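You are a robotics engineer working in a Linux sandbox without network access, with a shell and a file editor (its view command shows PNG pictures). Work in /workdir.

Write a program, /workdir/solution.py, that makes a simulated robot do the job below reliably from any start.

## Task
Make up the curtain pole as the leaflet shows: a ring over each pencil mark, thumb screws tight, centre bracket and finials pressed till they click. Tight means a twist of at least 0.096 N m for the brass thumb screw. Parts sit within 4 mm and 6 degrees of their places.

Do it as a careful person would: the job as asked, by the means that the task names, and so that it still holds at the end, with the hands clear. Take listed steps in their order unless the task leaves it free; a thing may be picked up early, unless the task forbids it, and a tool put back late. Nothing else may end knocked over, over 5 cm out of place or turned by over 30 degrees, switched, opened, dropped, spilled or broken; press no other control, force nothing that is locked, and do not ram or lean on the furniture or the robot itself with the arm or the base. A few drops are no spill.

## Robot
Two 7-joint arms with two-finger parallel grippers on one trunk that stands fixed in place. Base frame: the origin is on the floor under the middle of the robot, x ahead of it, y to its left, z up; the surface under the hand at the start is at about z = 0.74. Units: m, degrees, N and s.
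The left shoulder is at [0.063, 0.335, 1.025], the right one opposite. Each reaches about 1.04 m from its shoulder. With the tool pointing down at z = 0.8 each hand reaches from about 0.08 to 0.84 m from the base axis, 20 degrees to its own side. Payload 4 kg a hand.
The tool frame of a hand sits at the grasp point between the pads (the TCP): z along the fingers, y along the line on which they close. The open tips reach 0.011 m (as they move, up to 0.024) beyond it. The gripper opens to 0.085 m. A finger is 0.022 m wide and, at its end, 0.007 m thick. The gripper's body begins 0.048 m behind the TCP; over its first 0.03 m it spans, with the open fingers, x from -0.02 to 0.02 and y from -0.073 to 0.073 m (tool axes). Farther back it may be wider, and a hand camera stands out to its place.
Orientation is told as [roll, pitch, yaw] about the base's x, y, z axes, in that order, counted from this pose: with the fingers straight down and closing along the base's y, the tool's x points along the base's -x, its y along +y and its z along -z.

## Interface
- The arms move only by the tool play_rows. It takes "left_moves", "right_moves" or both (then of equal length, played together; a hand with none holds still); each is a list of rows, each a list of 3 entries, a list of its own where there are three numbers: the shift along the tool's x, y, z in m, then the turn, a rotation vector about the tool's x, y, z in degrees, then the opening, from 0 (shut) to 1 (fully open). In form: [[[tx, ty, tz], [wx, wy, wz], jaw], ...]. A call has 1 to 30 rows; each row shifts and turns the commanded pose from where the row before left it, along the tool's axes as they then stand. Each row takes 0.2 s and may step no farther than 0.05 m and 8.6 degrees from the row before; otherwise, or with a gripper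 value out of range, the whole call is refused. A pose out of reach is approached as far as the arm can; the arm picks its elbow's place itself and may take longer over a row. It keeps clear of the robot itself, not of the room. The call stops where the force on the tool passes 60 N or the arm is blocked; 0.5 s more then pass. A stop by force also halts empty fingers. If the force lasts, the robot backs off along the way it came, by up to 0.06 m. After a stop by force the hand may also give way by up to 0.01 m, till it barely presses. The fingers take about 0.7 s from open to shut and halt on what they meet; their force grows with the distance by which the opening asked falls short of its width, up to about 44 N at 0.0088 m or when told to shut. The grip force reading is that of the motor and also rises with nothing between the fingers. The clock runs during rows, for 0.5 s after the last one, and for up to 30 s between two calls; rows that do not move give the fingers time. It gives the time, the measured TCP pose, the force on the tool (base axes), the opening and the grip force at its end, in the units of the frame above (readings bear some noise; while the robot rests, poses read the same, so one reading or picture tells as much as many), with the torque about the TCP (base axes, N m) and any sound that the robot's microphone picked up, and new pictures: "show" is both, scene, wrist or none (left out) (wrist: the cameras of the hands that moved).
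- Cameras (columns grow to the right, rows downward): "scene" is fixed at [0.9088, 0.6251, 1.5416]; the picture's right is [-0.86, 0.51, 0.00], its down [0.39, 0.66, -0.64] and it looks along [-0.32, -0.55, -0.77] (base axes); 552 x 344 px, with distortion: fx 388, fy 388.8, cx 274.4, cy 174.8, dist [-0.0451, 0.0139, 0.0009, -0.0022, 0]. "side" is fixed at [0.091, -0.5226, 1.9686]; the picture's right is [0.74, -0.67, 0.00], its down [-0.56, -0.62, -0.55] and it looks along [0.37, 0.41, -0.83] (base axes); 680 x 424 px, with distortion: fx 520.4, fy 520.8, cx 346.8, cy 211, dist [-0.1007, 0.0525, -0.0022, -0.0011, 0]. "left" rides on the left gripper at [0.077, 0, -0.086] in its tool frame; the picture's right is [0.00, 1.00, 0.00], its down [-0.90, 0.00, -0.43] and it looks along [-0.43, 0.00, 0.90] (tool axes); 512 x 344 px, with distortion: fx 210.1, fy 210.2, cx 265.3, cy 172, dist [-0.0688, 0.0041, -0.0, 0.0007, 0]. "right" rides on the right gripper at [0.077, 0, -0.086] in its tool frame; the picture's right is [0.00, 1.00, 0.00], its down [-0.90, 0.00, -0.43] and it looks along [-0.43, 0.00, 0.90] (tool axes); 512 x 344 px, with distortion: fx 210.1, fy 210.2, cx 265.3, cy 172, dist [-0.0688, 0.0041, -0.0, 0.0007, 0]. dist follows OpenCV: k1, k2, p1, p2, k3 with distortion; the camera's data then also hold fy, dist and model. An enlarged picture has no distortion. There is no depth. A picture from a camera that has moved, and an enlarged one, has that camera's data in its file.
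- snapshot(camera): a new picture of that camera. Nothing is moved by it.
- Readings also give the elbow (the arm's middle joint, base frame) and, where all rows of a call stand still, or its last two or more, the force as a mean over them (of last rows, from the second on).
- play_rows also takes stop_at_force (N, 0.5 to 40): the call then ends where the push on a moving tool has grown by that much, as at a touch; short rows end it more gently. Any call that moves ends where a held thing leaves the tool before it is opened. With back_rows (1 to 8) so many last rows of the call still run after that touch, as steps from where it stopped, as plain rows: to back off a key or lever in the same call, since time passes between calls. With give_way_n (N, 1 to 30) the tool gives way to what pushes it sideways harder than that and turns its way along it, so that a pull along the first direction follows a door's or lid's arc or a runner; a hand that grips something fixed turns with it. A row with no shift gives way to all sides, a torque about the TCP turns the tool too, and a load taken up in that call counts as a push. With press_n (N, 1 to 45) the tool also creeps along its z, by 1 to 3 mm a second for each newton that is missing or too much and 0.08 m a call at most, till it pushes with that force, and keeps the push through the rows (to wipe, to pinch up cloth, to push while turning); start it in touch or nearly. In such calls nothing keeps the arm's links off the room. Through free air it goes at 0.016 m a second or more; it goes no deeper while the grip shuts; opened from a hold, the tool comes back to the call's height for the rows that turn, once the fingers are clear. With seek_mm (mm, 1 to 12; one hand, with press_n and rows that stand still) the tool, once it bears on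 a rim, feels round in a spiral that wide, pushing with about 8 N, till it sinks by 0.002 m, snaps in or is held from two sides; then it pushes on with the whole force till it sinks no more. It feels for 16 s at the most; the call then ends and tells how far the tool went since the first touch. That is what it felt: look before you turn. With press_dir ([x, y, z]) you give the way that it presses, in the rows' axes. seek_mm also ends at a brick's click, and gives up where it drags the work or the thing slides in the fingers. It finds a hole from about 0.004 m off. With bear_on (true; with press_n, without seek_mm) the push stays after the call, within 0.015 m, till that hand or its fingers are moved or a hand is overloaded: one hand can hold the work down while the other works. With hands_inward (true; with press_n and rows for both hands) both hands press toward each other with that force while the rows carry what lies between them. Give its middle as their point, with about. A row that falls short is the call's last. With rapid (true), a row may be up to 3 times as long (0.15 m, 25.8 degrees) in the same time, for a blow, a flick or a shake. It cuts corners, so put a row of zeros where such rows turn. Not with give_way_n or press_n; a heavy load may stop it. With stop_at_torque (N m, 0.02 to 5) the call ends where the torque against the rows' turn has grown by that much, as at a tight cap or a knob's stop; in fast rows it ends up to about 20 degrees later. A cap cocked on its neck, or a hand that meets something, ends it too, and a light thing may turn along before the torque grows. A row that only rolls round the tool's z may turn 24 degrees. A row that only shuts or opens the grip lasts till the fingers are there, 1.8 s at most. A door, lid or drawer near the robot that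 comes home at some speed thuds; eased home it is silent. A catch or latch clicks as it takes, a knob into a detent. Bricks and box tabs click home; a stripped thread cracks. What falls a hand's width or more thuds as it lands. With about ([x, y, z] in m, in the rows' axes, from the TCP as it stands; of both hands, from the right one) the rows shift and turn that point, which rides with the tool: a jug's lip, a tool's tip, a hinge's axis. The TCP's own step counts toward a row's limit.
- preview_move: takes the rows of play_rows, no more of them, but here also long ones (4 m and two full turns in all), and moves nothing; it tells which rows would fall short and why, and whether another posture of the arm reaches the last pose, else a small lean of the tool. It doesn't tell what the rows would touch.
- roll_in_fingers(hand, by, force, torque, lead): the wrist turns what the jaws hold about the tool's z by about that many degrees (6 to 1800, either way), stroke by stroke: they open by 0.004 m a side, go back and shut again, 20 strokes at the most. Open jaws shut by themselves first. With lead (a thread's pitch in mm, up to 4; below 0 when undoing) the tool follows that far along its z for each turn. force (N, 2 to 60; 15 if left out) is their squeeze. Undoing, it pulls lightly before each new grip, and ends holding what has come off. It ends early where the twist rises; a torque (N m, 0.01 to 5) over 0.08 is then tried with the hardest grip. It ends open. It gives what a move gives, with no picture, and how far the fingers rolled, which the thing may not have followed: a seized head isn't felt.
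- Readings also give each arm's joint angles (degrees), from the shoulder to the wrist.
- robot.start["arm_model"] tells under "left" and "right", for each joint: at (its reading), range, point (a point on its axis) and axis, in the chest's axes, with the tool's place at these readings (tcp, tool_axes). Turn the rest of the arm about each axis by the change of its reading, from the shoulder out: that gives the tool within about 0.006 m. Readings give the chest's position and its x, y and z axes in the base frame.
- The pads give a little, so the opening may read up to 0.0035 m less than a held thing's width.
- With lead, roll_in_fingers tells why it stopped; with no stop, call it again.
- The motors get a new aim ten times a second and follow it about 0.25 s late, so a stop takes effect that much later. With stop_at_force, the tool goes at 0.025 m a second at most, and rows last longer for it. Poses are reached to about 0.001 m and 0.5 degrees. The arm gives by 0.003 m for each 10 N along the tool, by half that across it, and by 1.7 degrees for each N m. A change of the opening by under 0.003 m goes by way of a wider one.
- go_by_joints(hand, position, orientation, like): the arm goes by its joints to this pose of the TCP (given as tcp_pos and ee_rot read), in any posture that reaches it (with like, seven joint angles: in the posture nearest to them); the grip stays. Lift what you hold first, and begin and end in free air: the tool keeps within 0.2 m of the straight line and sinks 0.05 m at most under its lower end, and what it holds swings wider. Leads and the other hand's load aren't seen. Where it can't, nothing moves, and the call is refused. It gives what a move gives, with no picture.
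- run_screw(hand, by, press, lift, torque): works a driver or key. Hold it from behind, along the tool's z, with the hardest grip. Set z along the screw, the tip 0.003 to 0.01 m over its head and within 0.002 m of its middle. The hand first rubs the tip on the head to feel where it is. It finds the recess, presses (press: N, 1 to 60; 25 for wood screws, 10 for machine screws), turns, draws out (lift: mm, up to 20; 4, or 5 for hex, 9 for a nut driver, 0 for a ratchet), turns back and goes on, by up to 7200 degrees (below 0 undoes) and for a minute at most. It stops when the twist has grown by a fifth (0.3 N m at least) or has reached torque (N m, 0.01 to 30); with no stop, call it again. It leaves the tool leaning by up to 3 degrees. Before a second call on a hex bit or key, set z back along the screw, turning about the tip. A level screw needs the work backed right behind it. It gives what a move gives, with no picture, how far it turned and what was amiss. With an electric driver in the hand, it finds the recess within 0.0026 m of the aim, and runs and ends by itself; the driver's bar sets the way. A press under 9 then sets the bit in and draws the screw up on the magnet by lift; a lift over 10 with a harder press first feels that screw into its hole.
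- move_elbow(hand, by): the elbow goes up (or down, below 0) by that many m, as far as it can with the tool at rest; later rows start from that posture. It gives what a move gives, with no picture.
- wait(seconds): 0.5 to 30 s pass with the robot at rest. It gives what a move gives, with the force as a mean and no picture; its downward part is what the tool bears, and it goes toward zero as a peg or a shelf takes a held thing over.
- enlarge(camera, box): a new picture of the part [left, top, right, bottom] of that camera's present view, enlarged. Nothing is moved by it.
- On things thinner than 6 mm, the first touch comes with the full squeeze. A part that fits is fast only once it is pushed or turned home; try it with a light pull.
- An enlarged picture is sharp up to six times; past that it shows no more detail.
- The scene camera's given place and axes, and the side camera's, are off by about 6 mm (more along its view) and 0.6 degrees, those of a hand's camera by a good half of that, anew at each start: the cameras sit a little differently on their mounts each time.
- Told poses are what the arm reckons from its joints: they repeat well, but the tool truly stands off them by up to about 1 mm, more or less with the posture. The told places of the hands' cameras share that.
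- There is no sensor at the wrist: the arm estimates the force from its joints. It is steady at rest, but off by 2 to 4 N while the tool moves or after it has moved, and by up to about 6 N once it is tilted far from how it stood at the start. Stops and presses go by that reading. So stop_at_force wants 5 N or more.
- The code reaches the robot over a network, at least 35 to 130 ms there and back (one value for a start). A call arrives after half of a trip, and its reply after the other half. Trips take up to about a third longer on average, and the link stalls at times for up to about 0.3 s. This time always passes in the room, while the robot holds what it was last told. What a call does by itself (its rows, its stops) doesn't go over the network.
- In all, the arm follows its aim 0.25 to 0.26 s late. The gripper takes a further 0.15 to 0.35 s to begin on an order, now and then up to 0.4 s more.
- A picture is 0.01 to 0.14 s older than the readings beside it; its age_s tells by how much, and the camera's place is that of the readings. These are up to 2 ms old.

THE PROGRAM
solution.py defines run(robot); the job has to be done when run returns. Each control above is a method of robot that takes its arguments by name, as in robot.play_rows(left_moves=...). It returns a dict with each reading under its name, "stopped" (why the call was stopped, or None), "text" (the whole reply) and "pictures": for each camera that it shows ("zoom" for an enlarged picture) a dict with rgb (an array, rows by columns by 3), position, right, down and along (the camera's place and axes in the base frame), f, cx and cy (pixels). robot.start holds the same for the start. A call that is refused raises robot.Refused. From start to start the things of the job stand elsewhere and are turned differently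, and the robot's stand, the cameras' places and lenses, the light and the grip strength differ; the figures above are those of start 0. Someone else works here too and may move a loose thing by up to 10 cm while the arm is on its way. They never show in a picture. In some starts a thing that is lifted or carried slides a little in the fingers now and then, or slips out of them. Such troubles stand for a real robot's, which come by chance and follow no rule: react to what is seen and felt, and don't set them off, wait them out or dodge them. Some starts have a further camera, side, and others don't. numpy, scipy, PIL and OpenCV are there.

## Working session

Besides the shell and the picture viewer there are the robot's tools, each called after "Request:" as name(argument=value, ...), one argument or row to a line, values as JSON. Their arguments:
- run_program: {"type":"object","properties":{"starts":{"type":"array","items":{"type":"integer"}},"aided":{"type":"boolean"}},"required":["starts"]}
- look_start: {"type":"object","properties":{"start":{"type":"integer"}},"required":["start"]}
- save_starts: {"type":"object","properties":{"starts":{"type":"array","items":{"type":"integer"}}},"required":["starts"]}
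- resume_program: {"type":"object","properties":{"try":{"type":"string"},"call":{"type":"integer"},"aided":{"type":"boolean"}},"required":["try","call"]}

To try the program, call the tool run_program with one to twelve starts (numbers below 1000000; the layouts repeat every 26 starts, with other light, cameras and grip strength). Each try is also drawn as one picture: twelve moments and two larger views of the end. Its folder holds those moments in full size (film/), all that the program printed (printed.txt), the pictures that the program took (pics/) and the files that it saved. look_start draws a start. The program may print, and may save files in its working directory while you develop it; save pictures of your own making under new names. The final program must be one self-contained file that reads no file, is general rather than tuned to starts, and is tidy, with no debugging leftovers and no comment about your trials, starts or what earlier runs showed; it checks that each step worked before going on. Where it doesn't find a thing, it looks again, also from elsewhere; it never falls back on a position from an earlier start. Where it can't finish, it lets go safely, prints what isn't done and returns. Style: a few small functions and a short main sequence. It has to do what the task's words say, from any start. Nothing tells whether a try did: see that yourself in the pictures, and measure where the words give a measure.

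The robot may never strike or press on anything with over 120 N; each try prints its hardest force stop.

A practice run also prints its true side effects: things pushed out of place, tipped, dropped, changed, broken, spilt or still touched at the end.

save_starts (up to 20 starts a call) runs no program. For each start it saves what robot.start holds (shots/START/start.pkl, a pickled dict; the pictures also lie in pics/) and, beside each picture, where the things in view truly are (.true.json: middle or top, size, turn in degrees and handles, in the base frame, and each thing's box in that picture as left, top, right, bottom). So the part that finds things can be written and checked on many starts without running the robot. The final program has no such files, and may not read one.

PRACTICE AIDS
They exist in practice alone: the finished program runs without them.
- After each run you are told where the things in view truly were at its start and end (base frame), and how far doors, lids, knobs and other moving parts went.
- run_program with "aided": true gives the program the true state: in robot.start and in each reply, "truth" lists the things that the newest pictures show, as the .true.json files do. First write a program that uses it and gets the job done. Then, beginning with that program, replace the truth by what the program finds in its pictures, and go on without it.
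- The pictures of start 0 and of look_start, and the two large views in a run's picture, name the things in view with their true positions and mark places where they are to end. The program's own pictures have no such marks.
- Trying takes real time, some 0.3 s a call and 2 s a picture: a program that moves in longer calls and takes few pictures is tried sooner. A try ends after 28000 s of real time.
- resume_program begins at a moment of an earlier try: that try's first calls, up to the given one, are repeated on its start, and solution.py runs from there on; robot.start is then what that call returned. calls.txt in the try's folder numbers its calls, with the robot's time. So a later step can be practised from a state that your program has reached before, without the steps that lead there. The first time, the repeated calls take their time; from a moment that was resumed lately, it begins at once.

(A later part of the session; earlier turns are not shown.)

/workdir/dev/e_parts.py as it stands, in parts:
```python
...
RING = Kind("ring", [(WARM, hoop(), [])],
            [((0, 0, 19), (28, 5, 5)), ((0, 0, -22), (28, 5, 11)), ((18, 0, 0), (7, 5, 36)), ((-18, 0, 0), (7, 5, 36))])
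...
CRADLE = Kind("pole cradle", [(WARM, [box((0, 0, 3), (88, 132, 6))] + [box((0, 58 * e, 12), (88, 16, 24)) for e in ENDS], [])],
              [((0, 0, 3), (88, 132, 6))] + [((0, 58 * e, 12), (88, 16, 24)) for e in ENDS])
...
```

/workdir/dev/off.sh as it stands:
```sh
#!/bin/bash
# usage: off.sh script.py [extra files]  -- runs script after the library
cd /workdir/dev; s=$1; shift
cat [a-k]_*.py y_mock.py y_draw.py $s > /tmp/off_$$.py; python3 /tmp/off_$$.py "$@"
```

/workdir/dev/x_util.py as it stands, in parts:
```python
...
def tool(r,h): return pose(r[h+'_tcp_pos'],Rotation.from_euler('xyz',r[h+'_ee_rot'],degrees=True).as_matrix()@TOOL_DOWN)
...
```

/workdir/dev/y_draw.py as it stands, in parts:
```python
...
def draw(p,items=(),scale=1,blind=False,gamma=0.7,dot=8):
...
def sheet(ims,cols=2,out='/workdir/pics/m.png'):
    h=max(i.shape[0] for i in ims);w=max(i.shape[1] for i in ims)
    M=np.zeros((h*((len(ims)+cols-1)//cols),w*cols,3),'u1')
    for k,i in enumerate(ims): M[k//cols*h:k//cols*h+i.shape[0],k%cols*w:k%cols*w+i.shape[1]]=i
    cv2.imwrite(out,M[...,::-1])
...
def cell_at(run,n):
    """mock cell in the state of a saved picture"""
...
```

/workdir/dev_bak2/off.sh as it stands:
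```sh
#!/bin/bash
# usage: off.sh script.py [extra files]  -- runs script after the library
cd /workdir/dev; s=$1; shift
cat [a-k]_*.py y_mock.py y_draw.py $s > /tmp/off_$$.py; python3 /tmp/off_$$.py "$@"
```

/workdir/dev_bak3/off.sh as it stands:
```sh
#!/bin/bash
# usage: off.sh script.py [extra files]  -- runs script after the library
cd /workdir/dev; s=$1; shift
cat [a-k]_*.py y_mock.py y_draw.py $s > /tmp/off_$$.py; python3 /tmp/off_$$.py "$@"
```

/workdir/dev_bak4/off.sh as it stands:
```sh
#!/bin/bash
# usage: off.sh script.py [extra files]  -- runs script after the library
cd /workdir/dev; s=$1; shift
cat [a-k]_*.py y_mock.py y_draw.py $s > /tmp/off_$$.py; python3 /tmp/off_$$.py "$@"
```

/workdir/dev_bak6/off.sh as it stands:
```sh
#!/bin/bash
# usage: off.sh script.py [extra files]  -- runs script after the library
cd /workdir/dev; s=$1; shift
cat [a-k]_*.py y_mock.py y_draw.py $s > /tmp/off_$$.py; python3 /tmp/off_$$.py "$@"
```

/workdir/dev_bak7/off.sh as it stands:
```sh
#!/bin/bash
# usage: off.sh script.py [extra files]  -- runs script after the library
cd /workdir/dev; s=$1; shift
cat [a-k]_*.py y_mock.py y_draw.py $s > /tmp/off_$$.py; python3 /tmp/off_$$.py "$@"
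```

```bash
cd /workdir; f(){ sed -n "$2,$3p" runs/041_start$1/log.txt | grep -E "^  #|CLOSER ring|FORCED|STEP|REACH|READY|PLACE|fit .*\['p[0-9]+'\] " | grep -vE "go [lr]0 .* 1\.0[234]|fit batten" | cut -c1-175; }; f 365 1900 2282 | head -42; echo; f 365 2282 2641 | head -34
```

```text
STEP 11 right ring 2
  #1146 2049.1 go l0  [0.6289 0.1341 0.822] [0.0 39.9 140.3] F [-1.6 0.9 0.5]  g 0.0128 0.1 [-28, 62, -62, 110, 112, 27, -63]  
  #1147 2050.7 pl l1  [0.6289 0.1343 0.8219] [0.0 39.9 140.4] F [-1.21 -0.53 0.51]  g 0.0563 0.0   
    fit ring ['p1148'] d=[ 0.96  0.1  -0.46] r=[ 0.5   0.41 -0.1 ] q=0.98 n=366 at [0.6687 0.1013 0.7419]
  #1149 2051.7 pl l1  [0.6289 0.1343 0.8219] [0.0 39.9 140.3] F [-0.55 -1.0 -0.34]  g 0.0563 0.2   
  #1150 2053.1 pl l4  [0.664 0.105 0.7677] [-0.1 39.4 139.7] F [1.1 -0.4 1.9]  g 0.0563 0.1   
    fit ring ['p1151'] d=[ 0.03 -0.23  0.41] r=[0.13 0.07 0.26] q=0.98 n=434 at [0.6687 0.1011 0.7423]
  #1152 2054.1 pl l1  [0.6641 0.1047 0.7628] [-0.1 39.4 139.8] F [0.2 0.5 3.9]  g 0.0563 0.2   
  #1153 2056.4 pl l1  [0.6635 0.1044 0.7647] [0.0 39.4 139.9] F [-0.39 0.71 5.25]  g 0.0419 30.2   
    fit ring ['p1154'] d=[0.33 0.45 0.17] r=[-0.05  0.04  0.75] q=0.39 n=419 at [0.669  0.1015 0.7424]
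  #1155 2058.0 pl l4  [0.6642 0.1045 0.8223] [-0.1 39.2 140.0] F [-0.1 -0.4 -2.2]  g 0.0419 30.8   
  #1156 2060.9 go l0  [0.6441 0.1046 0.9901] [-0.4 39.1 140.0] F [-1.3 0.3 -2.2]  g 0.0419 30.6 [-27, 46, -71, 96, 62, 35, -24]  
  #1157 2062.2 go l0  [0.6433 0.1074 0.984] [0.2 38.3 141.3] F [1.2 0.3 1.7]  g 0.0 9.8 [-27, 46, -70, 96, 61, 35, -25] stopped (left hand): the held thing left the tool; the 
  #1158 2063.4 pl l1  [0.6434 0.1073 0.985] [0.2 38.4 141.3] F [0.85 0.86 1.58]  g 0.0101 0.1   
    CLOSER ring [0.6595 0.0504 0.7423] [-0. -0.  1.] [ 0.96 -0.27 -0.  ]
    CLOSER ring [0.8153 0.1034 0.7422] [0. 0. 1.] [ 0.99  0.13 -0.  ]
  #1225 2208.2 go r0  [0.6406 0.0553 0.8334] [0.0 19.9 164.0] F [-0.2 -3.4 2.4]  g 0.0128 0.1 [32, 58, -22, 58, 42, 61, -78]  
  #1226 2209.8 pl r1  [0.6409 0.0554 0.8339] [0.0 19.9 164.0] F [-0.37 -2.9 1.17]  g 0.0563 0.1   
    fit ring ['p1227'] d=[ 0.59  0.6  -0.67] r=[-0.14 -0.04  0.23] q=0.99 n=358 at [0.663  0.0502 0.7417]
  #1228 2210.8 pl r1  [0.6409 0.0554 0.8339] [0.0 19.9 164.0] F [-0.3 -2.82 0.47]  g 0.0563 0.1   
  #1229 2212.2 pl r4  [0.6653 0.0501 0.7678] [0.0 19.9 164.5] F [-0.5 -0.5 2.2]  g 0.0563 0.0   
    fit ring ['p1230'] d=[-0.43 -0.52 -0.16] r=[ 0.25 -0.29 -0.17] q=0.99 n=442 at [0.6625 0.0497 0.7415]
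  #1231 2213.1 pl r1  [0.6639 0.049 0.7677] [-0.3 20.2 163.9] F [0.8 -1.2 0.0]  g 0.0563 0.0   
  #1232 2213.9 pl r1  [0.6641 0.0497 0.7626] [-0.3 20.2 163.9] F [0.2 0.1 1.5]  g 0.0563 0.2   
  #1233 2215.7 pl r1  [0.6643 0.0491 0.7645] [0.0 20.3 163.9] F [-2.17 -1.31 4.4]  g 0.0419 30.4   
    fit ring ['p1234'] d=[ 0.1  -1.12  0.12] r=[ 0.18 -0.11 -0.32] q=0.98 n=409 at [0.6626 0.0485 0.7417]
  #1235 2217.2 pl r4  [0.6641 0.0485 0.8227] [0.0 20.3 163.9] F [-0.4 0.3 0.3]  g 0.0419 31.1   
  #1236 2222.2 go r0  [0.5948 0.0171 0.8467] [-1.1 5.2 -129.7] F [-0.4 -0.2 0.5]  g 0.0419 30.3 [19, 55, -30, 63, 24, 63, 4]  
  #1237 2226.8 go r0  [0.518 0.0043 0.9101] [-0.3 20.0 -60.2] F [1.2 -1.7 0.4]  g 0.0419 31.4 [5, 49, -41, 72, 10, 66, 81]  
  #1238 2228.2 go r0  [0.5372 0.0041 0.8111] [-0.1 20.0 -60.1] F [-0.3 -0.8 1.0]  g 0.0419 30.9 [7, 57, -37, 74, 12, 56, 84]  
    fit ring ['p1239'] d=[0.16 0.15 0.01] r=[-0.08 -0.01 -0.02] q=0.96 n=369 at [0.5396 0.0027 0.7884]
    fit ring ['p1239'] d=[ 0.16  0.12 -0.07] r=[-0.23  0.14 -0.08] q=0.97 n=364 at [0.5396 0.0027 0.7884]
  #1240 2229.4 pl r2  [0.5364 0.0033 0.7886] [0.3 20.1 -59.9] F [0.5 -1.2 2.2]  g 0.0419 30.6   
  #1241 2230.2 pl r1  [0.536 0.0034 0.7899] [0.4 20.1 -59.9] F [1.2 -0.1 0.8]  g 0.0419 30.4   
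  #1242 2232.2 pl r7 {'stop_at_force': 7} [0.5364 0.0037 0.7649] [0.3 20.1 -59.9] F [0.5 0.4 2.8]  g 0.0419 30.4   
  #1243 2233.4 pl r1  [0.5364 0.0037 0.7648] [0.3 20.1 -59.9] F [0.66 0.49 2.89]  g 0.0508 0.1   
  #1244 2234.7 pl r3  [0.5462 -0.0141 0.8211] [0.4 20.1 -59.9] F [1.3 -0.2 1.6]  g 0.0508 0.0   
  #1245 2241.6 go r0  [0.5355 -0.0148 0.8305] [10.8 -10.3 -148.1] F [0.6 -1.4 0.1]  g 0.0508 0.1 [36, 55, -5, 60, 14, 77, -12]  
  #1246 2247.5 go r0  [0.4929 0.0473 0.9899] [-0.1 39.8 119.9] F [-1.8 -1.5 1.0]  g 0.0508 0.1 [68, 53, 26, 48, 17, 95, -110]  
  #1247 2249.0 go r0  [0.5126 0.0467 0.8213] [0.0 40.3 120.2] F [-1.1 -2.1 1.8]  g 0.0508 0.0 [62, 64, 13, 55, 25, 81, -123]  
  #1248 2250.2 pl r1  [0.5126 0.0468 0.8216] [0.2 40.0 120.1] F [-1.27 -1.26 0.97]  g 0.0569 0.1   
    fit ring ['p1249'] d=[-1.67 -0.26 -0.69] r=[0.94 0.41 0.55] q=0.98 n=362 at [0.5368 0.0023 0.7417]

STEP 12 right ring 3
FORCED DRAG ring [0.815 0.103 0.742]
  #1378 2478.0 pl l1  [0.6001 0.3801 1.0397] [0.0 22.1 179.9] F [0.5 -0.75 0.47]  g 0.0 25.1   
  #1379 2483.7 go l0  [0.7861 0.1544 0.8073] [0.0 49.9 119.9] F [0.0 1.3 0.5]  g 0.0 24.8 [-18, 68, -32, 68, -32, 31, 95]  
  #1380 2485.3 pl l5  [0.809 0.1144 0.7717] [0.0 49.8 119.9] F [0.1 0.2 0.8]  g 0.0 25.4   
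  #1381 2487.5 pl l9 {'stop_at_force': 5} [0.8095 0.1147 0.7646] [0.0 49.9 119.9] F [-1.8 1.2 2.9]  g 0.0 24.8  stopped in row 8 (left hand): the force on the tool changed by 
  #1382 2490.9 pl l14 {'stop_at_force': 15} [0.7848 0.1571 0.7655] [-0.1 50.2 119.9] F [0.4 -1.7 5.7]  g 0.0 25.2   
  #1383 2492.9 pl l7  [0.7604 0.1967 0.807] [0.0 50.1 120.0] F [1.4 -1.6 0.3]  g 0.0 24.8   
    CLOSER ring [0.7915 0.1414 0.742 ] [0. 0. 1.] [ 0.98  0.18 -0.  ]
  #1441 2620.2 go l0  [0.7723 0.1382 0.8339] [0.0 19.7 -169.8] F [0.5 0.1 -0.3]  g 0.0 24.7 [14, 59, -13, 55, 26, 52, -43]  
  #1442 2621.8 pl l1  [0.7725 0.1384 0.8341] [-0.1 19.8 -169.9] F [0.95 1.75 -1.14]  g 0.056 0.1   
    fit ring ['p1443'] d=[ 1.5  -0.91 -0.36] r=[ 0.15 -0.02  0.45] q=0.99 n=361 at [0.796  0.141  0.7417]
  #1444 2622.8 pl l1  [0.7725 0.1384 0.834] [-0.1 19.8 -169.9] F [0.46 1.0 -1.18]  g 0.056 0.1   
  #1445 2624.4 pl l4  [0.798 0.1413 0.7686] [0.0 19.9 -169.3] F [-1.3 0.3 -0.3]  g 0.056 0.0   
    fit ring ['p1446'] d=[0.33 0.08 0.16] r=[-0.07  0.2   0.17] q=0.98 n=444 at [0.7963 0.1411 0.7418]
  #1447 2625.4 pl l1  [0.7977 0.1412 0.7624] [0.0 19.9 -169.3] F [0.3 -0.9 1.5]  g 0.056 0.4   
  #1448 2627.3 pl l1  [0.7981 0.1406 0.765] [0.1 20.1 -169.4] F [0.37 -0.47 4.06]  g 0.0419 30.3   
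    fit ring ['p1449'] d=[ 0.34 -1.72  0.21] r=[-0.01 -0.06  0.47] q=0.98 n=410 at [0.7966 0.1394 0.742 ]
  #1450 2628.8 pl l4  [0.7975 0.1411 0.822] [-0.1 20.0 -169.4] F [-0.1 -0.4 -1.3]  g 0.0419 31.1   
  #1451 2635.4 go l0  [0.6805 0.1357 0.8117] [0.0 20.0 90.2] F [-0.3 0.9 -0.8]  g 0.0419 31.2 [-6, 62, -34, 62, 12, 58, 73]  
    fit ring ['p1452'] d=[-0.41  0.01  0.61] r=[-0.05  0.25 -0.04] q=0.98 n=363 at [0.6796 0.1376 0.7878]
    fit ring ['p1452'] d=[-0.5  -0.01  0.83] r=[-0.13  0.03 -0.12] q=0.98 n=365 at [0.6795 0.1377 0.7876]
  #1453 2636.7 pl l2  [0.6803 0.1351 0.7898] [0.0 20.0 89.3] F [0.6 2.2 0.8]  g 0.0419 30.7   
  #1454 2638.7 pl l7 {'stop_at_force': 7} [0.6811 0.1348 0.7654] [0.0 20.0 89.3] F [1.2 2.3 3.8]  g 0.0419 31.0   
  #1455 2640.2 pl l1  [0.6811 0.1349 0.7654] [0.0 20.0 89.3] F [1.83 0.98 3.7]  g 0.0508 0.3   
  #1456 2641.4 pl l3  [0.6809 0.1558 0.8221] [-0.1 20.0 89.3] F [1.3 1.2 0.5]  g 0.0508 0.1   
  #1458 2652.9 go r0  [0.6599 0.0678 0.9901] [0.2 55.1 -89.9] F [0.8 -1.4 3.1]  g 0.0128 0.0 [-2, 56, -37, 61, -28, 54, 88]  
  #1459 2654.6 go r0  [0.68 0.0677 0.8058] [0.1 55.2 -89.7] F [1.1 -0.5 5.2]  g 0.0128 0.1 [0, 73, -33, 59, -33, 46, 105]  
  #1460 2655.9 pl r1  [0.6799 0.0676 0.8061] [0.1 55.1 -89.7] F [1.18 -0.47 4.44]  g 0.0563 0.0   
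    fit ring ['p1461'] d=[ 1.84  0.21 -0.48] r=[-0.32  0.26 -0.3 ] q=0.95 n=370 at [0.6818 0.1372 0.7419]
  #1462 2657.0 pl r1  [0.6799 0.0676 0.8061] [0.1 55.1 -89.7] F [1.38 -0.34 4.08]  g 0.0563 0.1   
  #1463 2658.5 pl r4  [0.6816 0.1258 0.7647] [-0.6 54.8 -90.8] F [0.9 -1.1 4.6]  g 0.0563 0.0   
    fit ring ['p1464'] d=[ 0.28 -0.17 -0.39] r=[-0.3  -0.01 -0.15] q=0.99 n=439 at [0.6821 0.137  0.7415]
  #1465 2659.5 pl r1  [0.6818 0.1254 0.7604] [-0.4 54.9 -90.7] F [0.3 -1.6 5.8]  g 0.0563 0.0   
```

```bash
cd /workdir; f(){ sed -n "$2,$3p" runs/041_start$1/log.txt | grep -E "^  #|CLOSER ring|FORCED|STEP|REACH|READY|PLACE|fit .*\['p[0-9]+'\] " | grep -vE "go [lr]0 .* 1\.0[234]|fit batten" | cut -c1-165; }; f 365 1900 2282 | sed -n '43,62p'; echo;  f 365 2282 2641 | sed -n '35,48p'; echo ==386; f 386 1401 1640 | head -24
```

```text
  #1250 2251.2 pl r1  [0.5126 0.0468 0.8217] [0.2 40.0 120.1] F [-0.75 -1.12 1.31]  g 0.0569 0.1   
  #1251 2252.6 pl r4  [0.5338 0.0073 0.7672] [0.2 39.0 120.7] F [-0.9 0.0 1.7]  g 0.0569 0.1   
    fit ring ['p1252'] d=[-0.48 -0.32 -0.12] r=[ 0.04  0.04 -0.06] q=0.98 n=436 at [0.5363 0.002  0.7416]
  #1253 2253.6 pl r1  [0.5338 0.0077 0.7621] [0.2 39.0 120.6] F [-1.6 -2.4 2.0]  g 0.0569 0.1   
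  #1254 2255.3 pl r1  [0.5336 0.0087 0.7647] [-0.1 39.0 120.5] F [-1.07 -1.17 4.03]  g 0.0412 30.4   
    fit ring ['p1255'] d=[ 0.03 -0.1   0.08] r=[ 0.08  0.11 -0.23] q=0.98 n=406 at [0.5364 0.0019 0.7417]
  #1256 2256.6 pl r4  [0.5337 0.0077 0.7818] [-0.7 39.0 120.3] F [-1.4 -0.8 2.6]  g 0.0 24.7  stopped in row 3 (right hand): the held thing left the tool; the comman
  #1257 2257.8 pl r1  [0.5324 0.0067 0.7793] [-0.3 39.0 120.5] F [-2.21 -1.37 0.92]  g 0.0101 0.1   
    CLOSER ring [ 0.5399 -0.0019  0.7424] [-0. -0.  1.] [-0.58  0.81 -0.  ]
    CLOSER ring [0.8155 0.1034 0.7422] [0. 0. 1.] [ 0.99  0.16 -0.  ]
  #1324 2409.3 go r0  [0.5081 0.0422 0.8219] [-0.2 40.0 125.5] F [-1.0 -0.9 0.4]  g 0.0101 0.0 [63, 61, 12, 63, 28, 74, -122]  
  #1325 2410.7 pl r1  [0.5081 0.0423 0.822] [-0.1 39.9 125.5] F [-0.97 -0.5 0.37]  g 0.0563 0.0   
    fit ring ['p1326'] d=[ 0.15 -1.02 -0.73] r=[ 1.08  0.61 -0.16] q=0.99 n=364 at [ 0.5384 -0.0005  0.7417]
  #1327 2411.7 pl r1  [0.5081 0.0423 0.8219] [-0.1 39.9 125.5] F [-1.36 0.36 0.81]  g 0.0563 0.0   
  #1328 2413.1 pl r4  [0.5355 0.004 0.7677] [-0.2 38.9 125.0] F [-1.9 -1.0 0.0]  g 0.0563 0.1   
    fit ring ['p1329'] d=[-0.53 -0.13 -0.27] r=[0.04 0.01 0.38] q=0.98 n=435 at [ 0.5378 -0.0007  0.7414]
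  #1330 2414.2 pl r1  [0.5346 0.0042 0.7674] [-0.2 38.9 125.5] F [-0.6 -1.3 1.4]  g 0.0563 0.0   
  #1331 2415.1 pl r1  [0.5347 0.0045 0.7623] [-0.3 38.9 125.5] F [-0.1 0.9 4.4]  g 0.0563 0.0   
  #1332 2417.1 pl r1  [0.5341 0.0049 0.7643] [-0.2 38.8 125.5] F [-1.64 -0.82 5.92]  g 0.0412 30.2   
    fit ring ['p1333'] d=[ 0.06 -0.39  0.04] r=[0.04 0.13 0.15] q=0.98 n=406 at [ 0.5379 -0.001   0.7415]

  #1466 2661.2 pl r1  [0.683 0.1246 0.7625] [0.3 54.8 -90.4] F [0.44 -2.27 7.44]  g 0.0403 27.7   
    fit ring ['p1467'] d=[ 0.07 -0.05  0.09] r=[ 0.14 -0.1   0.57] q=0.44 n=405 at [0.6822 0.137  0.7416]
  #1468 2662.8 pl r4  [0.6819 0.1257 0.8193] [-0.3 54.6 -90.7] F [1.6 0.5 1.9]  g 0.0396 25.7   
  #1469 2668.8 go r0  [0.6047 0.1777 0.8442] [-42.8 -1.2 -175.9] F [0.7 -1.7 2.5]  g 0.0396 26.0 [21, 62, -16, 59, -36, 48, -2]  
  #1470 2674.6 go r0  [0.5433 0.2045 0.91] [0.0 -35.0 93.2] F [2.1 -1.4 0.4]  g 0.0396 25.6 [36, 50, 0, 64, -38, 51, -102]  
  #1471 2675.7 go r0  [0.5641 0.2046 0.8356] [-0.1 -35.0 93.1] F [2.6 -1.2 2.4]  g 0.0396 25.9 [35, 58, 0, 63, -42, 47, -96]  
    fit ring ['p1472'] d=[1.4  1.45 2.42] r=[-0.66 -0.34 -0.62] q=0.91 n=348 at [0.5625 0.226  0.8193]
    fit ring ['p1472'] d=[1.34 1.28 3.29] r=[-1.82 -1.49 -1.64] q=0.98 n=349 at [0.5623 0.2266 0.8189]
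    fit ring rack ['p1473'] d=[ 0.73 -1.84  0.33] r=[ 0.01  0.   -0.36] q=0.81 n=357 at [0.5656 0.1754 0.7404]
  #1474 2677.2 pl r2  [0.5646 0.2055 0.821] [1.7 -34.2 90.9] F [0.8 0.2 2.1]  g 0.0396 25.9   
  #1475 2678.7 pl r7 {'stop_at_force': 7} [0.5656 0.2056 0.8093] [1.6 -34.1 90.9] F [0.3 -1.4 0.9]  g 0.0 23.1  stopped in row 5 (right hand): the held thing left th
  #1476 2680.3 pl r1  [0.5653 0.2057 0.8088] [1.7 -34.1 90.9] F [0.84 -1.68 1.24]  g 0.0508 0.1   
  #1477 2681.5 pl r3  [0.5672 0.1718 0.8576] [1.7 -34.1 90.9] F [0.5 0.1 1.3]  g 0.0508 0.1   
  #1478 2684.7 go r0  [0.5101 0.2238 0.8694] [-0.1 18.0 -177.6] F [0.2 0.0 0.1]  g 0.0508 0.1 [61, 57, 11, 50, 6, 63, -56]  
==386
STEP 11 right ring 2
  #795 1425.0 go r0  [0.7492 -0.1232 0.8638] [23.9 22.1 -153.9] F [-1.6 1.6 0.3]  g 0.0129 0.1 [10, 58, -39, 67, 71, 60, -44]  
  #796 1429.0 go r0  [0.6328 0.1276 0.9897] [0.1 20.1 -116.5] F [-1.9 -0.2 -0.1]  g 0.0129 0.1 [27, 52, -23, 41, 10, 70, 23]  
  #797 1430.7 go r0  [0.6526 0.1268 0.8341] [0.0 20.0 -116.8] F [-3.0 0.2 1.2]  g 0.0129 0.0 [22, 64, -34, 51, 25, 53, 17]  
  #798 1432.6 pl r1  [0.6527 0.1267 0.8344] [-0.1 20.0 -116.8] F [-2.93 1.06 0.72]  g 0.0564 0.0   
    fit ring ['p0799'] d=[-1.71 -0.51 -0.19] r=[-0.02 -0.19  0.25] q=0.99 n=339 at [0.661  0.1465 0.7423]
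  #800 1433.6 pl r1  [0.6527 0.1267 0.8344] [-0.1 20.0 -116.8] F [-2.63 1.33 0.63]  g 0.0564 0.1   
  #801 1435.0 pl r4  [0.6687 0.1463 0.7825] [1.2 20.6 -116.4] F [-1.1 -3.5 14.0]  g 0.0585 4.6   
  #802 1437.6 pl r6 {'stop_at_force': 15} [0.6541 0.1322 0.8156] [0.2 20.1 -116.2] F [-2.2 -0.8 1.4]  g 0.0564 0.0   
    CLOSER ring [0.6657 0.1483 0.7426] [0. 0. 1.] [-1. -0.  0.]
    CLOSER ring [0.6667 0.278  0.757 ] [-0.22 -0.69  0.69] [-0.91 -0.11 -0.4 ]
  #870 1581.4 go l0  [0.6626 0.1486 0.8329] [-0.2 -0.1 120.4] F [0.3 0.3 -1.0]  g 0.0129 0.0 [7, 57, -23, 59, 21, 68, 31]  
  #871 1582.8 pl l1  [0.6626 0.1487 0.8329] [-0.2 -0.1 120.4] F [0.21 0.36 -1.0]  g 0.0561 0.1   
    fit ring ['p0872'] d=[-1.94  0.88 -0.41] r=[-0.9  -0.28  0.65] q=0.99 n=339 at [0.6608 0.1491 0.7421]
  #873 1583.8 pl l1  [0.6625 0.1486 0.8329] [-0.2 -0.1 120.4] F [0.38 0.11 -0.63]  g 0.0561 0.1   
  #874 1585.2 pl l4  [0.6602 0.1496 0.7627] [0.2 1.0 120.9] F [0.2 -0.6 -0.1]  g 0.0561 0.0   
    fit ring ['p0875'] d=[0.07 0.47 0.32] r=[ 0.09 -0.17 -0.31] q=0.98 n=411 at [0.6609 0.1496 0.7424]
  #876 1586.1 pl l1  [0.6602 0.1495 0.7603] [0.2 1.0 120.9] F [-0.5 0.0 -0.3]  g 0.0561 0.1   
  #877 1588.0 pl l1  [0.6611 0.1498 0.7627] [0.1 0.8 120.9] F [0.35 0.47 1.76]  g 0.0415 44.9   
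    fit ring ['p0878'] d=[ 1.69 -1.67 -0.1 ] r=[-0.1  -0.09 -0.22] q=0.99 n=370 at [0.6626 0.148  0.7423]
  #879 1589.6 pl l4  [0.6601 0.1494 0.8207] [0.2 0.7 120.9] F [0.5 0.4 -2.2]  g 0.0415 44.3   
  #880 1592.4 go l0  [0.5984 0.0022 0.8056] [0.0 0.0 60.1] F [1.0 1.5 -1.9]  g 0.0415 44.5 [18, 61, -34, 60, 32, 68, 71]  
    fit ring ['p0881'] d=[ 0.26 -0.07 -0.13] r=[-0.01 -0.48  0.  ] q=0.98 n=330 at [0.5976 0.0003 0.7856]
    fit ring ['p0881'] d=[ 0.22 -0.06  0.03] r=[-0.   -0.84  0.  ] q=0.98 n=327 at [0.5976 0.0004 0.7854]
```

```bash
cd /workdir; f(){ sed -n "$2,$3p" runs/041_start$1/log.txt | grep -E "^  #|CLOSER ring|FORCED|STEP|REACH|READY|PLACE|fit .*\['p[0-9]+'\] " | grep -vE "go [lr]0 .* 1\.0[234]|fit batten" | cut -c1-165; }; f 386 1640 2104 | head -48
```

```text
STEP 12 right ring 3
FORCED DRAG ring [0.667 0.278 0.757]
  #943 1679.9 pl l1  [0.6002 0.3802 1.0404] [0.1 22.0 180.0] F [0.62 -0.18 -0.68]  g 0.0 34.9   
  #944 1684.6 go l0  [0.667 0.2988 0.856] [0.2 20.2 90.3] F [1.1 -1.4 -1.8]  g 0.0 35.2 [-22, 57, -35, 64, 10, 66, 87]  
  #945 1686.2 pl l5  [0.6663 0.2783 0.8025] [0.3 20.1 90.3] F [0.7 1.7 -1.1]  g 0.0 35.6   
  #946 1688.6 pl l9 {'stop_at_force': 5} [0.6665 0.2783 0.7867] [0.2 20.1 90.3] F [1.6 -0.1 -1.3]  g 0.0 35.1   
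  #947 1692.0 pl l14 {'stop_at_force': 15} [0.6663 0.2286 0.7852] [0.2 20.1 90.2] F [1.6 0.4 -1.0]  g 0.0 35.6   
  #948 1694.3 pl l8  [0.6667 0.2482 0.8564] [0.2 20.2 90.3] F [1.3 0.3 -2.0]  g 0.0 35.5   
    CLOSER ring [0.6664 0.278  0.7571] [-0.21 -0.69  0.69] [-0.91 -0.13 -0.41]
  #1010 1826.4 go l0  [0.6526 0.2176 0.8276] [-31.6 35.6 -153.2] F [0.0 0.3 -0.5]  g 0.0 35.4 [23, 63, -19, 65, 60, 83, -96]  
  #1011 1828.0 pl l1  [0.6526 0.2176 0.8278] [-31.5 35.6 -153.2] F [-0.05 -0.06 -0.5]  g 0.0564 0.0   
    fit ring ['p1012'] d=[-1.32 -0.76 -0.28] r=[ 0.58 -0.47 -1.32] q=0.99 n=339 at [0.6624 0.2769 0.7556]
  #1013 1829.0 pl l1  [0.6526 0.2176 0.8278] [-31.5 35.6 -153.2] F [0.01 -0.39 -0.15]  g 0.0564 0.0   
  #1014 1830.3 pl l4  [0.6657 0.265 0.7781] [-31.5 36.2 -154.6] F [-0.1 0.3 0.1]  g 0.0564 0.0   
    fit ring ['p1015'] d=[-0.61 -0.17 -0.22] r=[-0.21  0.24  0.31] q=0.97 n=411 at [0.6617 0.2767 0.7554]
  #1016 1832.1 pl l1  [0.6664 0.2658 0.7824] [-31.7 36.6 -154.6] F [0.0 0.76 3.07]  g 0.0 35.1   
  #1017 1834.7 pl l6 {'stop_at_force': 15} [0.6539 0.2301 0.8137] [-31.4 36.3 -154.6] F [0.5 0.5 0.8]  g 0.0 35.3   
    CLOSER ring [0.6686 0.2773 0.7555] [ 0.29  0.59 -0.75] [-0.94  0.04 -0.33]
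  #1079 1966.5 go l0  [0.6397 0.2222 0.8259] [-31.4 35.7 -168.0] F [-0.7 -0.2 -0.9]  g 0.0 35.3 [21, 56, -21, 84, 71, 72, -100]  
  #1080 1968.0 pl l1  [0.6397 0.2222 0.8266] [-31.4 35.7 -168.0] F [-1.02 -0.25 0.0]  g 0.0564 0.0   
    fit ring ['p1081'] d=[-1.06 -0.6  -0.12] r=[ 0.52 -0.39 -0.43] q=0.98 n=339 at [0.6647 0.2769 0.7543]
  #1082 1969.0 pl l1  [0.6397 0.2222 0.8266] [-31.4 35.7 -168.0] F [-1.22 -0.87 0.15]  g 0.0564 0.1   
  #1083 1970.5 pl l4  [0.6648 0.265 0.7771] [-31.9 36.0 -168.4] F [-0.2 -0.2 0.4]  g 0.0564 0.1   
    fit ring ['p1084'] d=[-0.88 -0.12 -0.46] r=[-0.29  0.32  0.64] q=0.97 n=412 at [0.6638 0.2767 0.7539]
  #1085 1972.3 pl l1  [0.6661 0.2631 0.7819] [-31.9 36.4 -168.4] F [-0.71 -0.59 3.85]  g 0.0 31.7   
  #1086 1974.9 pl l5 {'stop_at_force': 15} [0.645 0.2331 0.8119] [-31.8 36.1 -168.4] F [-1.3 -0.8 0.5]  g 0.0 32.5   
    CLOSER ring [0.6713 0.2747 0.7548] [-0.26 -0.58  0.77] [-0.96  0.21 -0.16]
  #1148 2106.5 go l0  [0.6729 0.2565 0.8412] [-9.7 3.4 -126.4] F [0.2 -0.1 -1.0]  g 0.0 32.4 [2, 60, -24, 50, 27, 82, -76]  
  #1149 2107.9 pl l1  [0.6729 0.2569 0.8407] [-9.7 3.4 -126.4] F [-0.02 -0.26 -1.04]  g 0.0568 0.1   
    fit ring ['p1150'] d=[-1.45 -1.04 -0.23] r=[ 0.17 -0.46 -0.22] q=0.99 n=366 at [0.667  0.2743 0.7541]
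  #1151 2108.8 pl l1  [0.6729 0.2569 0.8408] [-9.7 3.4 -126.4] F [-0.03 -0.02 -1.3]  g 0.0568 0.0   
  #1152 2110.4 pl l4  [0.6643 0.2659 0.7721] [-9.4 4.0 -126.4] F [0.7 0.5 -0.9]  g 0.0568 0.1   
    fit ring ['p1153'] d=[-0.56 -0.23 -0.37] r=[-0.28 -0.05  0.25] q=0.99 n=439 at [0.6665 0.2741 0.7537]
  #1154 2112.6 pl l1  [0.6643 0.2658 0.7722] [-9.3 4.0 -126.4] F [0.24 0.08 -0.65]  g 0.0422 44.8   
    fit ring ['p1155'] d=[-0.38  0.29  0.13] r=[0.08 0.26 0.93] q=0.99 n=398 at [0.6661 0.2743 0.7539]
  #1156 2114.2 pl l4  [0.6645 0.2661 0.8324] [-9.3 4.0 -126.4] F [0.3 -0.2 -2.1]  g 0.0422 44.5   
  #1157 2119.1 go l0  [0.6972 0.1526 0.8216] [-30.5 -5.2 111.9] F [-1.4 -0.8 0.1]  g 0.0422 45.0 [15, 53, -23, 80, 63, 50, 0]  
  #1158 2125.4 go l0  [0.5361 -0.0805 0.805] [-0.3 -34.9 -29.8] F [-0.7 -0.4 -1.7]  g 0.0422 44.6 [28, 48, -26, 104, 103, 25, 74]  
    fit ring ['p1159'] d=[ 0.15  0.06 -0.25] r=[ 0.1  -0.13 -0.06] q=0.99 n=353 at [ 0.5407 -0.0836  0.7859]
    fit ring ['p1159'] d=[ 0.35  0.06 -0.56] r=[ 0.16 -0.04 -0.06] q=0.99 n=354 at [ 0.5404 -0.0835  0.7861]
  #1160 2126.7 pl l2  [0.5359 -0.0799 0.7848] [1.2 -34.4 -31.4] F [-0.4 0.0 -1.7]  g 0.0422 44.8   
  #1161 2127.4 pl l1  [0.5358 -0.08 0.7853] [1.2 -34.4 -31.4] F [-0.3 0.7 -1.7]  g 0.0422 44.7   
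  #1162 2129.4 pl l7 {'stop_at_force': 7} [0.536 -0.0808 0.7648] [0.6 -34.2 -31.2] F [-1.5 2.1 5.0]  g 0.0422 43.9   
  #1163 2131.0 pl l1  [0.5358 -0.0808 0.7648] [0.6 -34.2 -31.3] F [0.57 -0.69 -0.97]  g 0.0503 0.1   
  #1164 2132.2 pl l3  [0.5064 -0.0634 0.8143] [0.6 -34.3 -31.2] F [0.2 -0.5 -1.3]  g 0.0503 0.0   
  #1166 2143.8 go r0  [0.5402 -0.1349 0.8216] [0.1 40.0 -89.8] F [-2.3 -0.6 -0.2]  g 0.0129 0.1 [-30, 58, -50, 98, 1, 34, 88]  
  #1167 2145.7 pl r1  [0.5404 -0.1342 0.8214] [0.1 40.1 -89.9] F [-2.7 -0.26 1.36]  g 0.0564 0.0   
    fit ring ['p1168'] d=[-0.94  0.62 -0.55] r=[-0.59 -0.01 -0.39] q=0.98 n=361 at [ 0.539  -0.0824  0.7419]
```

```bash
cd /workdir; f(){ sed -n "$2,$3p" runs/041_start$1/log.txt | grep -E "^  #|CLOSER end|FORCED|STEP|REACH|READY|PLACE|fit .*\['p[0-9]+'\] " | grep -vE "go [lr]0 .* 1\.0[234]|fit batten" | cut -c1-165; }; f 372 1969 2276 | head -34; echo; f 372 2356 2746 | grep -E "^  #|FORCED" | head -20; sed -n 2356,2746p runs/041_start372/log.txt | grep -E "^    finial|CLOSER" | head -20
```

```text
STEP 14 right end bracket
FORCED DRAG end bracket [ 0.71  -0.295  0.754]
  #1170 2060.9 pl r1  [0.5997 -0.3805 1.0401] [-0.2 21.9 179.8] F [2.08 -0.95 -2.18]  g 0.0 16.6   
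  #1171 2062.8 go r0  [0.6897 -0.2952 0.8544] [0.0 19.9 -179.8] F [2.6 -0.8 -2.3]  g 0.0 17.4 [4, 42, 0, 87, 2, 32, -5]  
  #1172 2064.4 pl r5  [0.7102 -0.2949 0.801] [0.0 19.9 -179.8] F [1.4 0.1 -0.9]  g 0.0 16.5   
  #1173 2066.8 pl r9 {'stop_at_force': 5} [0.7105 -0.2955 0.7872] [0.0 20.0 -179.8] F [0.3 -0.7 2.6]  g 0.0 16.7   
  #1174 2070.2 pl r14 {'stop_at_force': 15} [0.712 -0.2459 0.7873] [0.0 20.3 -179.9] F [3.0 -2.3 3.9]  g 0.0 16.9   
  #1175 2072.6 pl r8  [0.6892 -0.2453 0.8548] [0.0 20.0 -179.8] F [2.1 -0.7 -1.8]  g 0.0 17.2   
    CLOSER end bracket [ 0.7109 -0.2465  0.7545] [ 0.95  0.31 -0.  ] [ 0.31 -0.95 -0.02]
  #1222 2171.5 go r0  [0.718 -0.2675 0.8336] [-0.2 -20.9 108.7] F [1.0 -1.8 -0.4]  g 0.0 17.1 [-7, 67, -11, 35, -9, 85, -68]  
  #1223 2172.9 pl r1  [0.7176 -0.267 0.8341] [-0.2 -20.9 108.3] F [0.92 -1.17 -0.83]  g 0.0503 0.0   
    fit end bracket ['p1224'] d=[ 0.97  2.28 -0.07] r=[-0.01 -0.    0.07] q=0.94 n=159 at [ 0.6993 -0.2065  0.7551]
  #1225 2174.3 pl r1  [0.7176 -0.267 0.8339] [-0.2 -20.9 108.3] F [1.06 -0.31 -0.49]  g 0.0285 0.1   
  #1226 2175.7 pl r4  [0.7104 -0.2413 0.7681] [-0.1 -21.0 108.4] F [1.4 -0.3 -0.6]  g 0.0285 0.1   
    fit end bracket ['p1227'] d=[ 0.13  0.05 -0.15] r=[-0.01 -0.   -0.09] q=0.81 n=135 at [ 0.6995 -0.2064  0.755 ]
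  #1228 2176.7 pl r1  [0.7109 -0.2403 0.7671] [-0.1 -21.0 108.4] F [1.5 -0.3 0.0]  g 0.0285 0.1   
  #1229 2177.5 pl r1  [0.711 -0.2405 0.7682] [-0.1 -21.0 108.4] F [1.5 0.5 -0.5]  g 0.0285 0.0   
  #1230 2178.7 pl r1  [0.711 -0.2405 0.7682] [-0.1 -21.0 108.4] F [1.32 0.9 -0.35]  g 0.0141 20.7   
    fit end bracket ['p1231'] d=[ 0.03  0.4  -0.05] r=[-0.01 -0.    0.03] q=0.76 n=79 at [ 0.6995 -0.206   0.7549]
  #1232 2180.4 pl r4  [0.7106 -0.2406 0.8289] [-0.1 -21.0 108.4] F [2.4 -0.7 -1.0]  g 0.0 15.4   
  #1233 2181.8 pl r1  [0.7106 -0.2407 0.8287] [-0.1 -21.0 108.4] F [1.77 -0.72 -0.71]  g 0.01 0.0   
    CLOSER end bracket [ 0.6987 -0.2238  0.7511] [ 0.1  -0.04  0.99] [ 0.91 -0.4  -0.11]
  #1280 2287.2 go r0  [0.6691 -0.2096 0.8392] [0.1 -20.2 -24.1] F [4.1 -1.2 -1.0]  g 0.01 0.1 [-4, 51, -40, 84, 60, 53, 98]  
  #1281 2288.4 pl r1  [0.669 -0.2097 0.8391] [0.1 -20.1 -24.1] F [4.24 -1.18 -0.61]  g 0.05 0.0   
    fit end bracket ['p1282'] d=[-0.16 -0.18 -0.07] r=[0.   0.01 0.3 ] q=0.89 n=177 at [ 0.6623 -0.2081  0.7552]
  #1283 2289.8 pl r1  [0.669 -0.2097 0.8391] [0.1 -20.1 -24.1] F [4.22 -1.2 -0.74]  g 0.0281 0.0   
  #1284 2291.3 pl r4  [0.6899 -0.2196 0.7735] [0.0 -20.0 -23.6] F [2.2 -2.5 -2.3]  g 0.0281 0.0   
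    fit end bracket ['p1285'] d=[-0.14 -0.29 -0.17] r=[0.01 0.01 0.04] q=0.92 n=188 at [ 0.6622 -0.2084  0.7551]
  #1286 2292.9 pl r1  [0.6899 -0.2199 0.7737] [0.1 -20.0 -23.7] F [2.55 -1.72 -1.89]  g 0.0141 20.5   
    fit end bracket ['p1287'] d=[-0.15 -0.42 -0.12] r=[ 0.    0.   -0.45] q=0.92 n=136 at [ 0.6622 -0.2085  0.7549]
  #1288 2295.2 pl r4  [0.6902 -0.2212 0.8326] [0.0 -20.0 -23.7] F [1.5 0.0 -2.0]  g 0.0141 21.0   
  #1289 2300.7 go r0  [0.5651 -0.2075 0.8392] [0.4 -0.2 -143.6] F [3.2 -1.0 -3.8]  g 0.0141 20.8 [2, 43, -20, 87, 18, 53, 9]  
  #1290 2306.2 go r0  [0.5202 -0.1493 0.9096] [0.1 -19.9 89.8] F [1.5 -0.5 -3.5]  g 0.0141 20.8 [10, 30, 2, 96, -26, 53, -84]  
  #1291 2308.3 go r0  [0.5401 -0.1494 0.8167] [-0.1 -20.1 90.1] F [2.0 -1.5 -2.9]  g 0.0141 20.9 [8, 41, -1, 97, -30, 42, -76]  

  #1409 2506.6 go r0  [0.6814 -0.3635 0.8308] [0.2 -45.1 90.2] F [2.3 0.1 -0.5]  g 0.0 15.9 [-26, 68, -10, 48, -32, 84, -60]  
  #1410 2508.1 pl r1  [0.6814 -0.3634 0.8309] [0.1 -45.1 90.2] F [1.72 -0.35 -0.78]  g 0.05 0.1   
  #1412 2509.6 pl r1  [0.6814 -0.3634 0.8309] [0.1 -45.1 90.2] F [1.51 -0.6 -0.27]  g 0.0459 0.1   
  #1413 2511.1 pl r4  [0.6819 -0.3145 0.7812] [0.1 -45.1 90.2] F [1.6 0.4 -1.1]  g 0.0459 0.0   
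  #1415 2513.0 pl r1  [0.6817 -0.3144 0.7809] [0.1 -45.1 90.2] F [0.58 0.01 -0.76]  g 0.0326 21.1   
  #1417 2514.6 pl r4  [0.682 -0.3145 0.8414] [0.2 -45.0 90.2] F [1.6 -0.3 -3.6]  g 0.0326 20.5   
  #1418 2521.4 go r0  [0.7999 -0.2509 0.8719] [79.5 10.8 -46.5] F [0.5 0.4 -3.8]  g 0.0326 20.9 [-32, 71, -31, 83, -95, 44, -124]  
FORCED DROP finial 1 [ 0.807 -0.235  0.869]
  #1419 2522.6 pl r1  [0.7999 -0.251 0.8719] [79.5 10.7 -46.5] F [0.59 0.71 -3.56]  g 0.0359 0.0   
  #1420 2524.2 wa r0 {'seconds': 1} [0.7999 -0.251 0.8718] [79.5 10.8 -46.5] F [0.46 0.45 -3.35]  g 0.0359 0.0   
  #1421 2525.6 pl r1  [0.7999 -0.251 0.8718] [79.5 10.8 -46.5] F [0.6 0.32 -3.2]  g 0.0 16.3   
  #1422 2526.8 pl r1  [0.7999 -0.251 0.8718] [79.5 10.8 -46.5] F [0.44 -0.06 -3.24]  g 0.01 0.1   
    finial 0.22 [0.818 0.034 0.755] True 2
    finial 0.21 [0.818 0.034 0.755] True 2
    finial 0.3 [0.816 0.025 0.755] True 1
    CLOSER finial [0.8158 0.025  0.7554] [-0.13 -0.04 -0.99] [-0.64 -0.76  0.11]
    finial 0.23 [0.821 0.031 0.755] True 2
    finial 0.22 [0.821 0.034 0.755] True 2
    finial 0.18 [0.822 0.034 0.755] True 2
    finial 0.23 [0.815 0.031 0.755] True 2
    finial 0.29 [ 0.824 -0.188  0.755] False 1
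    CLOSER finial [ 0.824 -0.188  0.755] [ 0.96 -0.26  0.  ] [-0.26 -0.96  0.12]
    finial 0.24 [0.821 0.037 0.755] True 2
```

```bash
cd /workdir/dev; cat > /tmp/t1.txt <<'E'
c,a,p=cell_at('041_start386',797+2)
ims=[draw(p,[(t.kind.layers,t.pose) for t in c.things if t.kind in (CRADLE,RING) and t.carrier is None],blind=True)]
import glob
fs=sorted(glob.glob('/workdir/runs/041_start386/p07[0-9][0-9].pkl'))
print([f[-8:-4] for f in fs])
for t in c.things:
    if t.kind is CRADLE: print(np.round(t.pose,3))
for n in [int(f[-8:-4]) for f in fs][-4:-1]:
    c2,a,p=cell_at('041_start386',n); ims.append(draw(p,[(t.kind.layers,t.pose) for t in c.things if t.kind in (CRADLE,RING) and t.carrier is None]))
sheet(ims,2,'/workdir/pics/m2.png')
E
OMP_NUM_THREADS=1 ./off.sh /tmp/t1.txt
```

```text
['0702', '0704', '0706', '0708', '0710', '0712', '0715', '0717', '0719', '0722', '0724', '0726', '0729', '0732', '0734', '0736', '0738', '0740', '0743', '0746', '0748', '0751', '0753', '0755', '0757', '0759', '0761', '0766', '0769', '0772', '0777', '0778', '0779', '0782', '0783', '0784', '0792', '0793', '0799']
[[ 0.984 -0.178 -0.     0.704]
 [ 0.178  0.984 -0.     0.056]
 [ 0.     0.     1.     0.74 ]
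 [ 0.     0.     0.     1.   ]]
```

View /workdir/pics/m2.png

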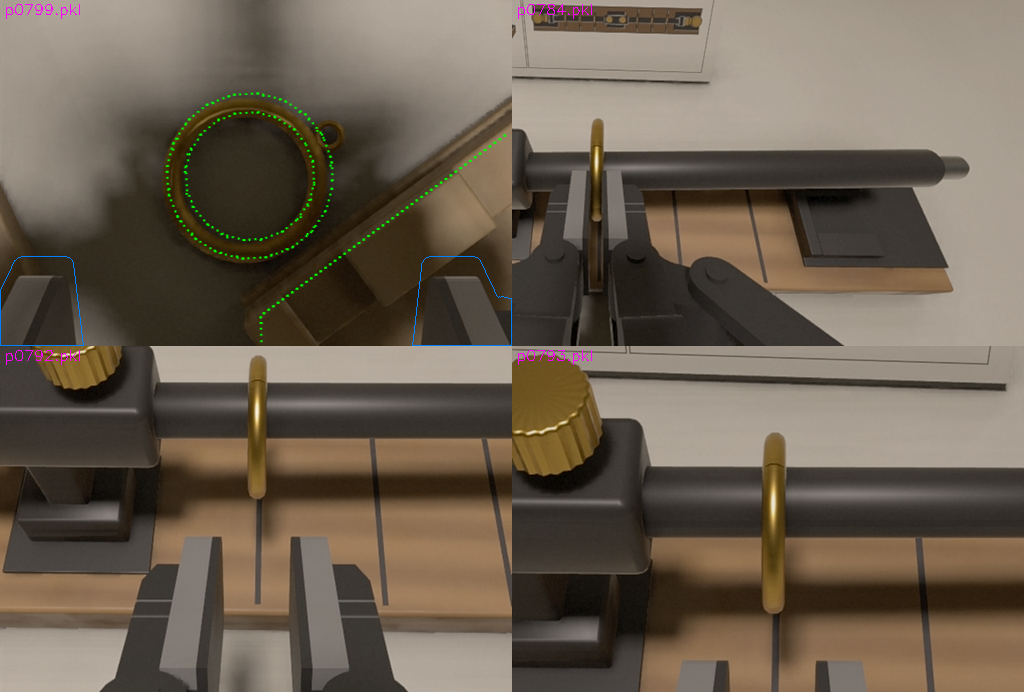

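```bash
cd /workdir; for k in "half pole" "ring" "thumb screw" "finial" "end bracket" "centre bracket"; do echo -n "$k: "; cat runs/0{37,38,39,40,41}*/log.txt | grep -E "^    $k [0-9.-]+ \[" | sed -E "s/^    $k ([0-9.-]+) .*/\1/" | python3 -c "
import sys,numpy as np
v=np.array([float(x) for x in sys.stdin]); print(len(v), np.histogram(v,np.arange(0,1.11,0.1))[0])"; done; grep -hE "^    (ring|half pole|thumb screw) 0\.[234]" runs/0{37,38,39,40,41}*/log.txt | sort | uniq | head -40; grep -h "fit pole cradle" runs/04*/log.txt | sed -E 's/.*q=([0-9.]+).*/\1/' | sort | uniq -c | awk '{printf "%s:%s ",$2,$1}'
```

```text
half pole: 11 [0 0 0 4 7 0 0 0 0 0 0]
ring: 38 [0 0 0 5 7 9 5 8 4 0 0]
thumb screw: 142 [ 0  0  0  0  0  2  6 98 36  0  0]
finial: 224 [  0   1   8   0   0   0   1  18 196   0   0]
end bracket: 199 [  0   0   0   0   0   0   6  20 168   5   0]
centre bracket: 44 [ 0  0  0  0  1  0  6 25 12  0  0]
    half pole 0.36 [0.878 0.046 0.748] False 1
    half pole 0.37 [ 0.835 -0.089  0.748] False 1
    half pole 0.39 [0.878 0.043 0.748] False 1
    half pole 0.39 [0.878 0.046 0.748] False 1
    half pole 0.4 [0.878 0.046 0.748] False 1
    half pole 0.41 [0.878 0.046 0.748] False 1
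    half pole 0.42 [0.869 0.028 0.748] False 1
    half pole 0.42 [0.878 0.046 0.748] False 1
    half pole 0.43 [0.877 0.046 0.748] False 1
    ring 0.37 [0.606 0.251 0.771] True 0
    ring 0.38 [0.605 0.251 0.772] True 0
    ring 0.38 [0.605 0.252 0.773] True 0
    ring 0.39 [0.606 0.252 0.771] True 0
    ring 0.39 [0.611 0.252 0.773] True 0
    ring 0.43 [0.553 0.234 0.786] True 0
    ring 0.43 [0.59  0.213 0.789] True 0
    ring 0.43 [0.611 0.225 0.788] True 0
    ring 0.45 [0.58  0.314 0.793] True 0
    ring 0.46 [0.639 0.369 0.763] True 0
    ring 0.47 [0.577 0.348 0.793] True 0
    ring 0.49 [0.586 0.28  0.795] True 0
0.21:1 0.36:1 0.40:1 0.41:1 0.42:2 0.43:4 0.44:4 0.45:5 0.46:1 0.47:7 0.48:2 0.49:7 0.50:7 0.51:4 0.52:6 0.53:5 0.54:8 0.56:4 0.57:3 0.58:6 0.59:1 0.60:1 0.61:2 0.62:1 0.64:1 
```

```bash
cd /workdir; sed -n 331,612p runs/041_start379/log.txt | grep -E "half pole|askew" | head -20 | cut -c1-170; cd dev; cat > /tmp/t1.txt <<'E'
import glob
ims=[]
for run,ns in (('041_start379',None),):
    fs=sorted(glob.glob(f'/workdir/runs/{run}/p0[12]*.pkl'))
    k=0
    for f in fs:
        n=int(f[-8:-4])
        if n>135 and k<6:
            c,a,p=cell_at(run,n)
            if p.tool[2,3]>1.0 and abs(p.tool[1,3]-0.05)<0.12:
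                ims.append(draw(p,[(t.kind.layers,t.pose) for t in c.things if t.kind in (CRADLE,)])); k+=1
sheet(ims,2,'/workdir/pics/m2.png')
E
OMP_NUM_THREADS=1 ./off.sh /tmp/t1.txt
```

```text
FORCED DROP half pole 1 [0.848 0.073 0.871]
    fit half pole ['p0154', 'p0141'] d=[0.64 4.88 0.  ] r=[-0.   -0.   -0.45] q=0.69 n=307 at [ 0.6339 -0.1659  0.764 ]
    fit half pole ['p0154', 'p0141'] d=[1.14 0.12 0.  ] r=[-0.    0.    0.91] q=0.08 n=274 at [ 0.5852 -0.1751  0.764 ]
    fit half pole ['p0151', 'p0141'] d=[-0.  0.  0.] r=[ 0.  0. -0.] q=0.00 n=0 at [ 0.8601 -0.0796  0.7479]
    fit half pole ['p0147', 'p0145'] d=[-0.   -2.38 -1.21] r=[ 0.7  -0.61 -0.85] q=0.17 n=240 at [0.7054 0.5449 0.7627]
      askew 0.42 0.33
    fit half pole ['p0151', 'p0141'] d=[-0.  0.  0.] r=[ 0.  0. -0.] q=0.00 n=0 at [ 0.8601 -0.0796  0.7479]
    half pole 0.42 [0.869 0.028 0.748] False 1
      askew 0.79 0.8
      askew 0.81 0.81
      askew 0.84 0.79
      askew 0.8 0.8
      askew 0.8 0.74
      askew 0.72 0.68
    fit half pole ['p0203', 'p0205'] d=[ 0.04 -1.32 -0.07] r=[-0.01 -0.    0.02] q=0.96 n=537 at [ 0.634  -0.1673  0.7639]
    fit half pole ['p0203', 'p0205'] d=[ 0.01  0.25 -1.81] r=[-1.97 -4.14 -0.05] q=0.95 n=498 at [ 0.6337 -0.1656  0.7665]
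    fit half pole ['p0203', 'p0205'] d=[ 0.01  0.25 -1.81] r=[-1.97 -4.14 -0.05] q=0.95 n=498 at [ 0.6337 -0.1656  0.7665]
    CLOSER half pole [ 0.6265 -0.0741  0.7639] [ 0.08 -1.    0.  ] [0. 0. 1.]
    fit half pole ['p0211', 'p0213'] d=[-0.  0.  0.] r=[ 0.  0. -0.] q=0.00 n=0 at [ 0.8601 -0.0796  0.7479]
    fit half pole ['p0211', 'p0213'] d=[-0.  0.  0.] r=[ 0.  0. -0.] q=0.00 n=0 at [ 0.8601 -0.0796  0.7479]
```

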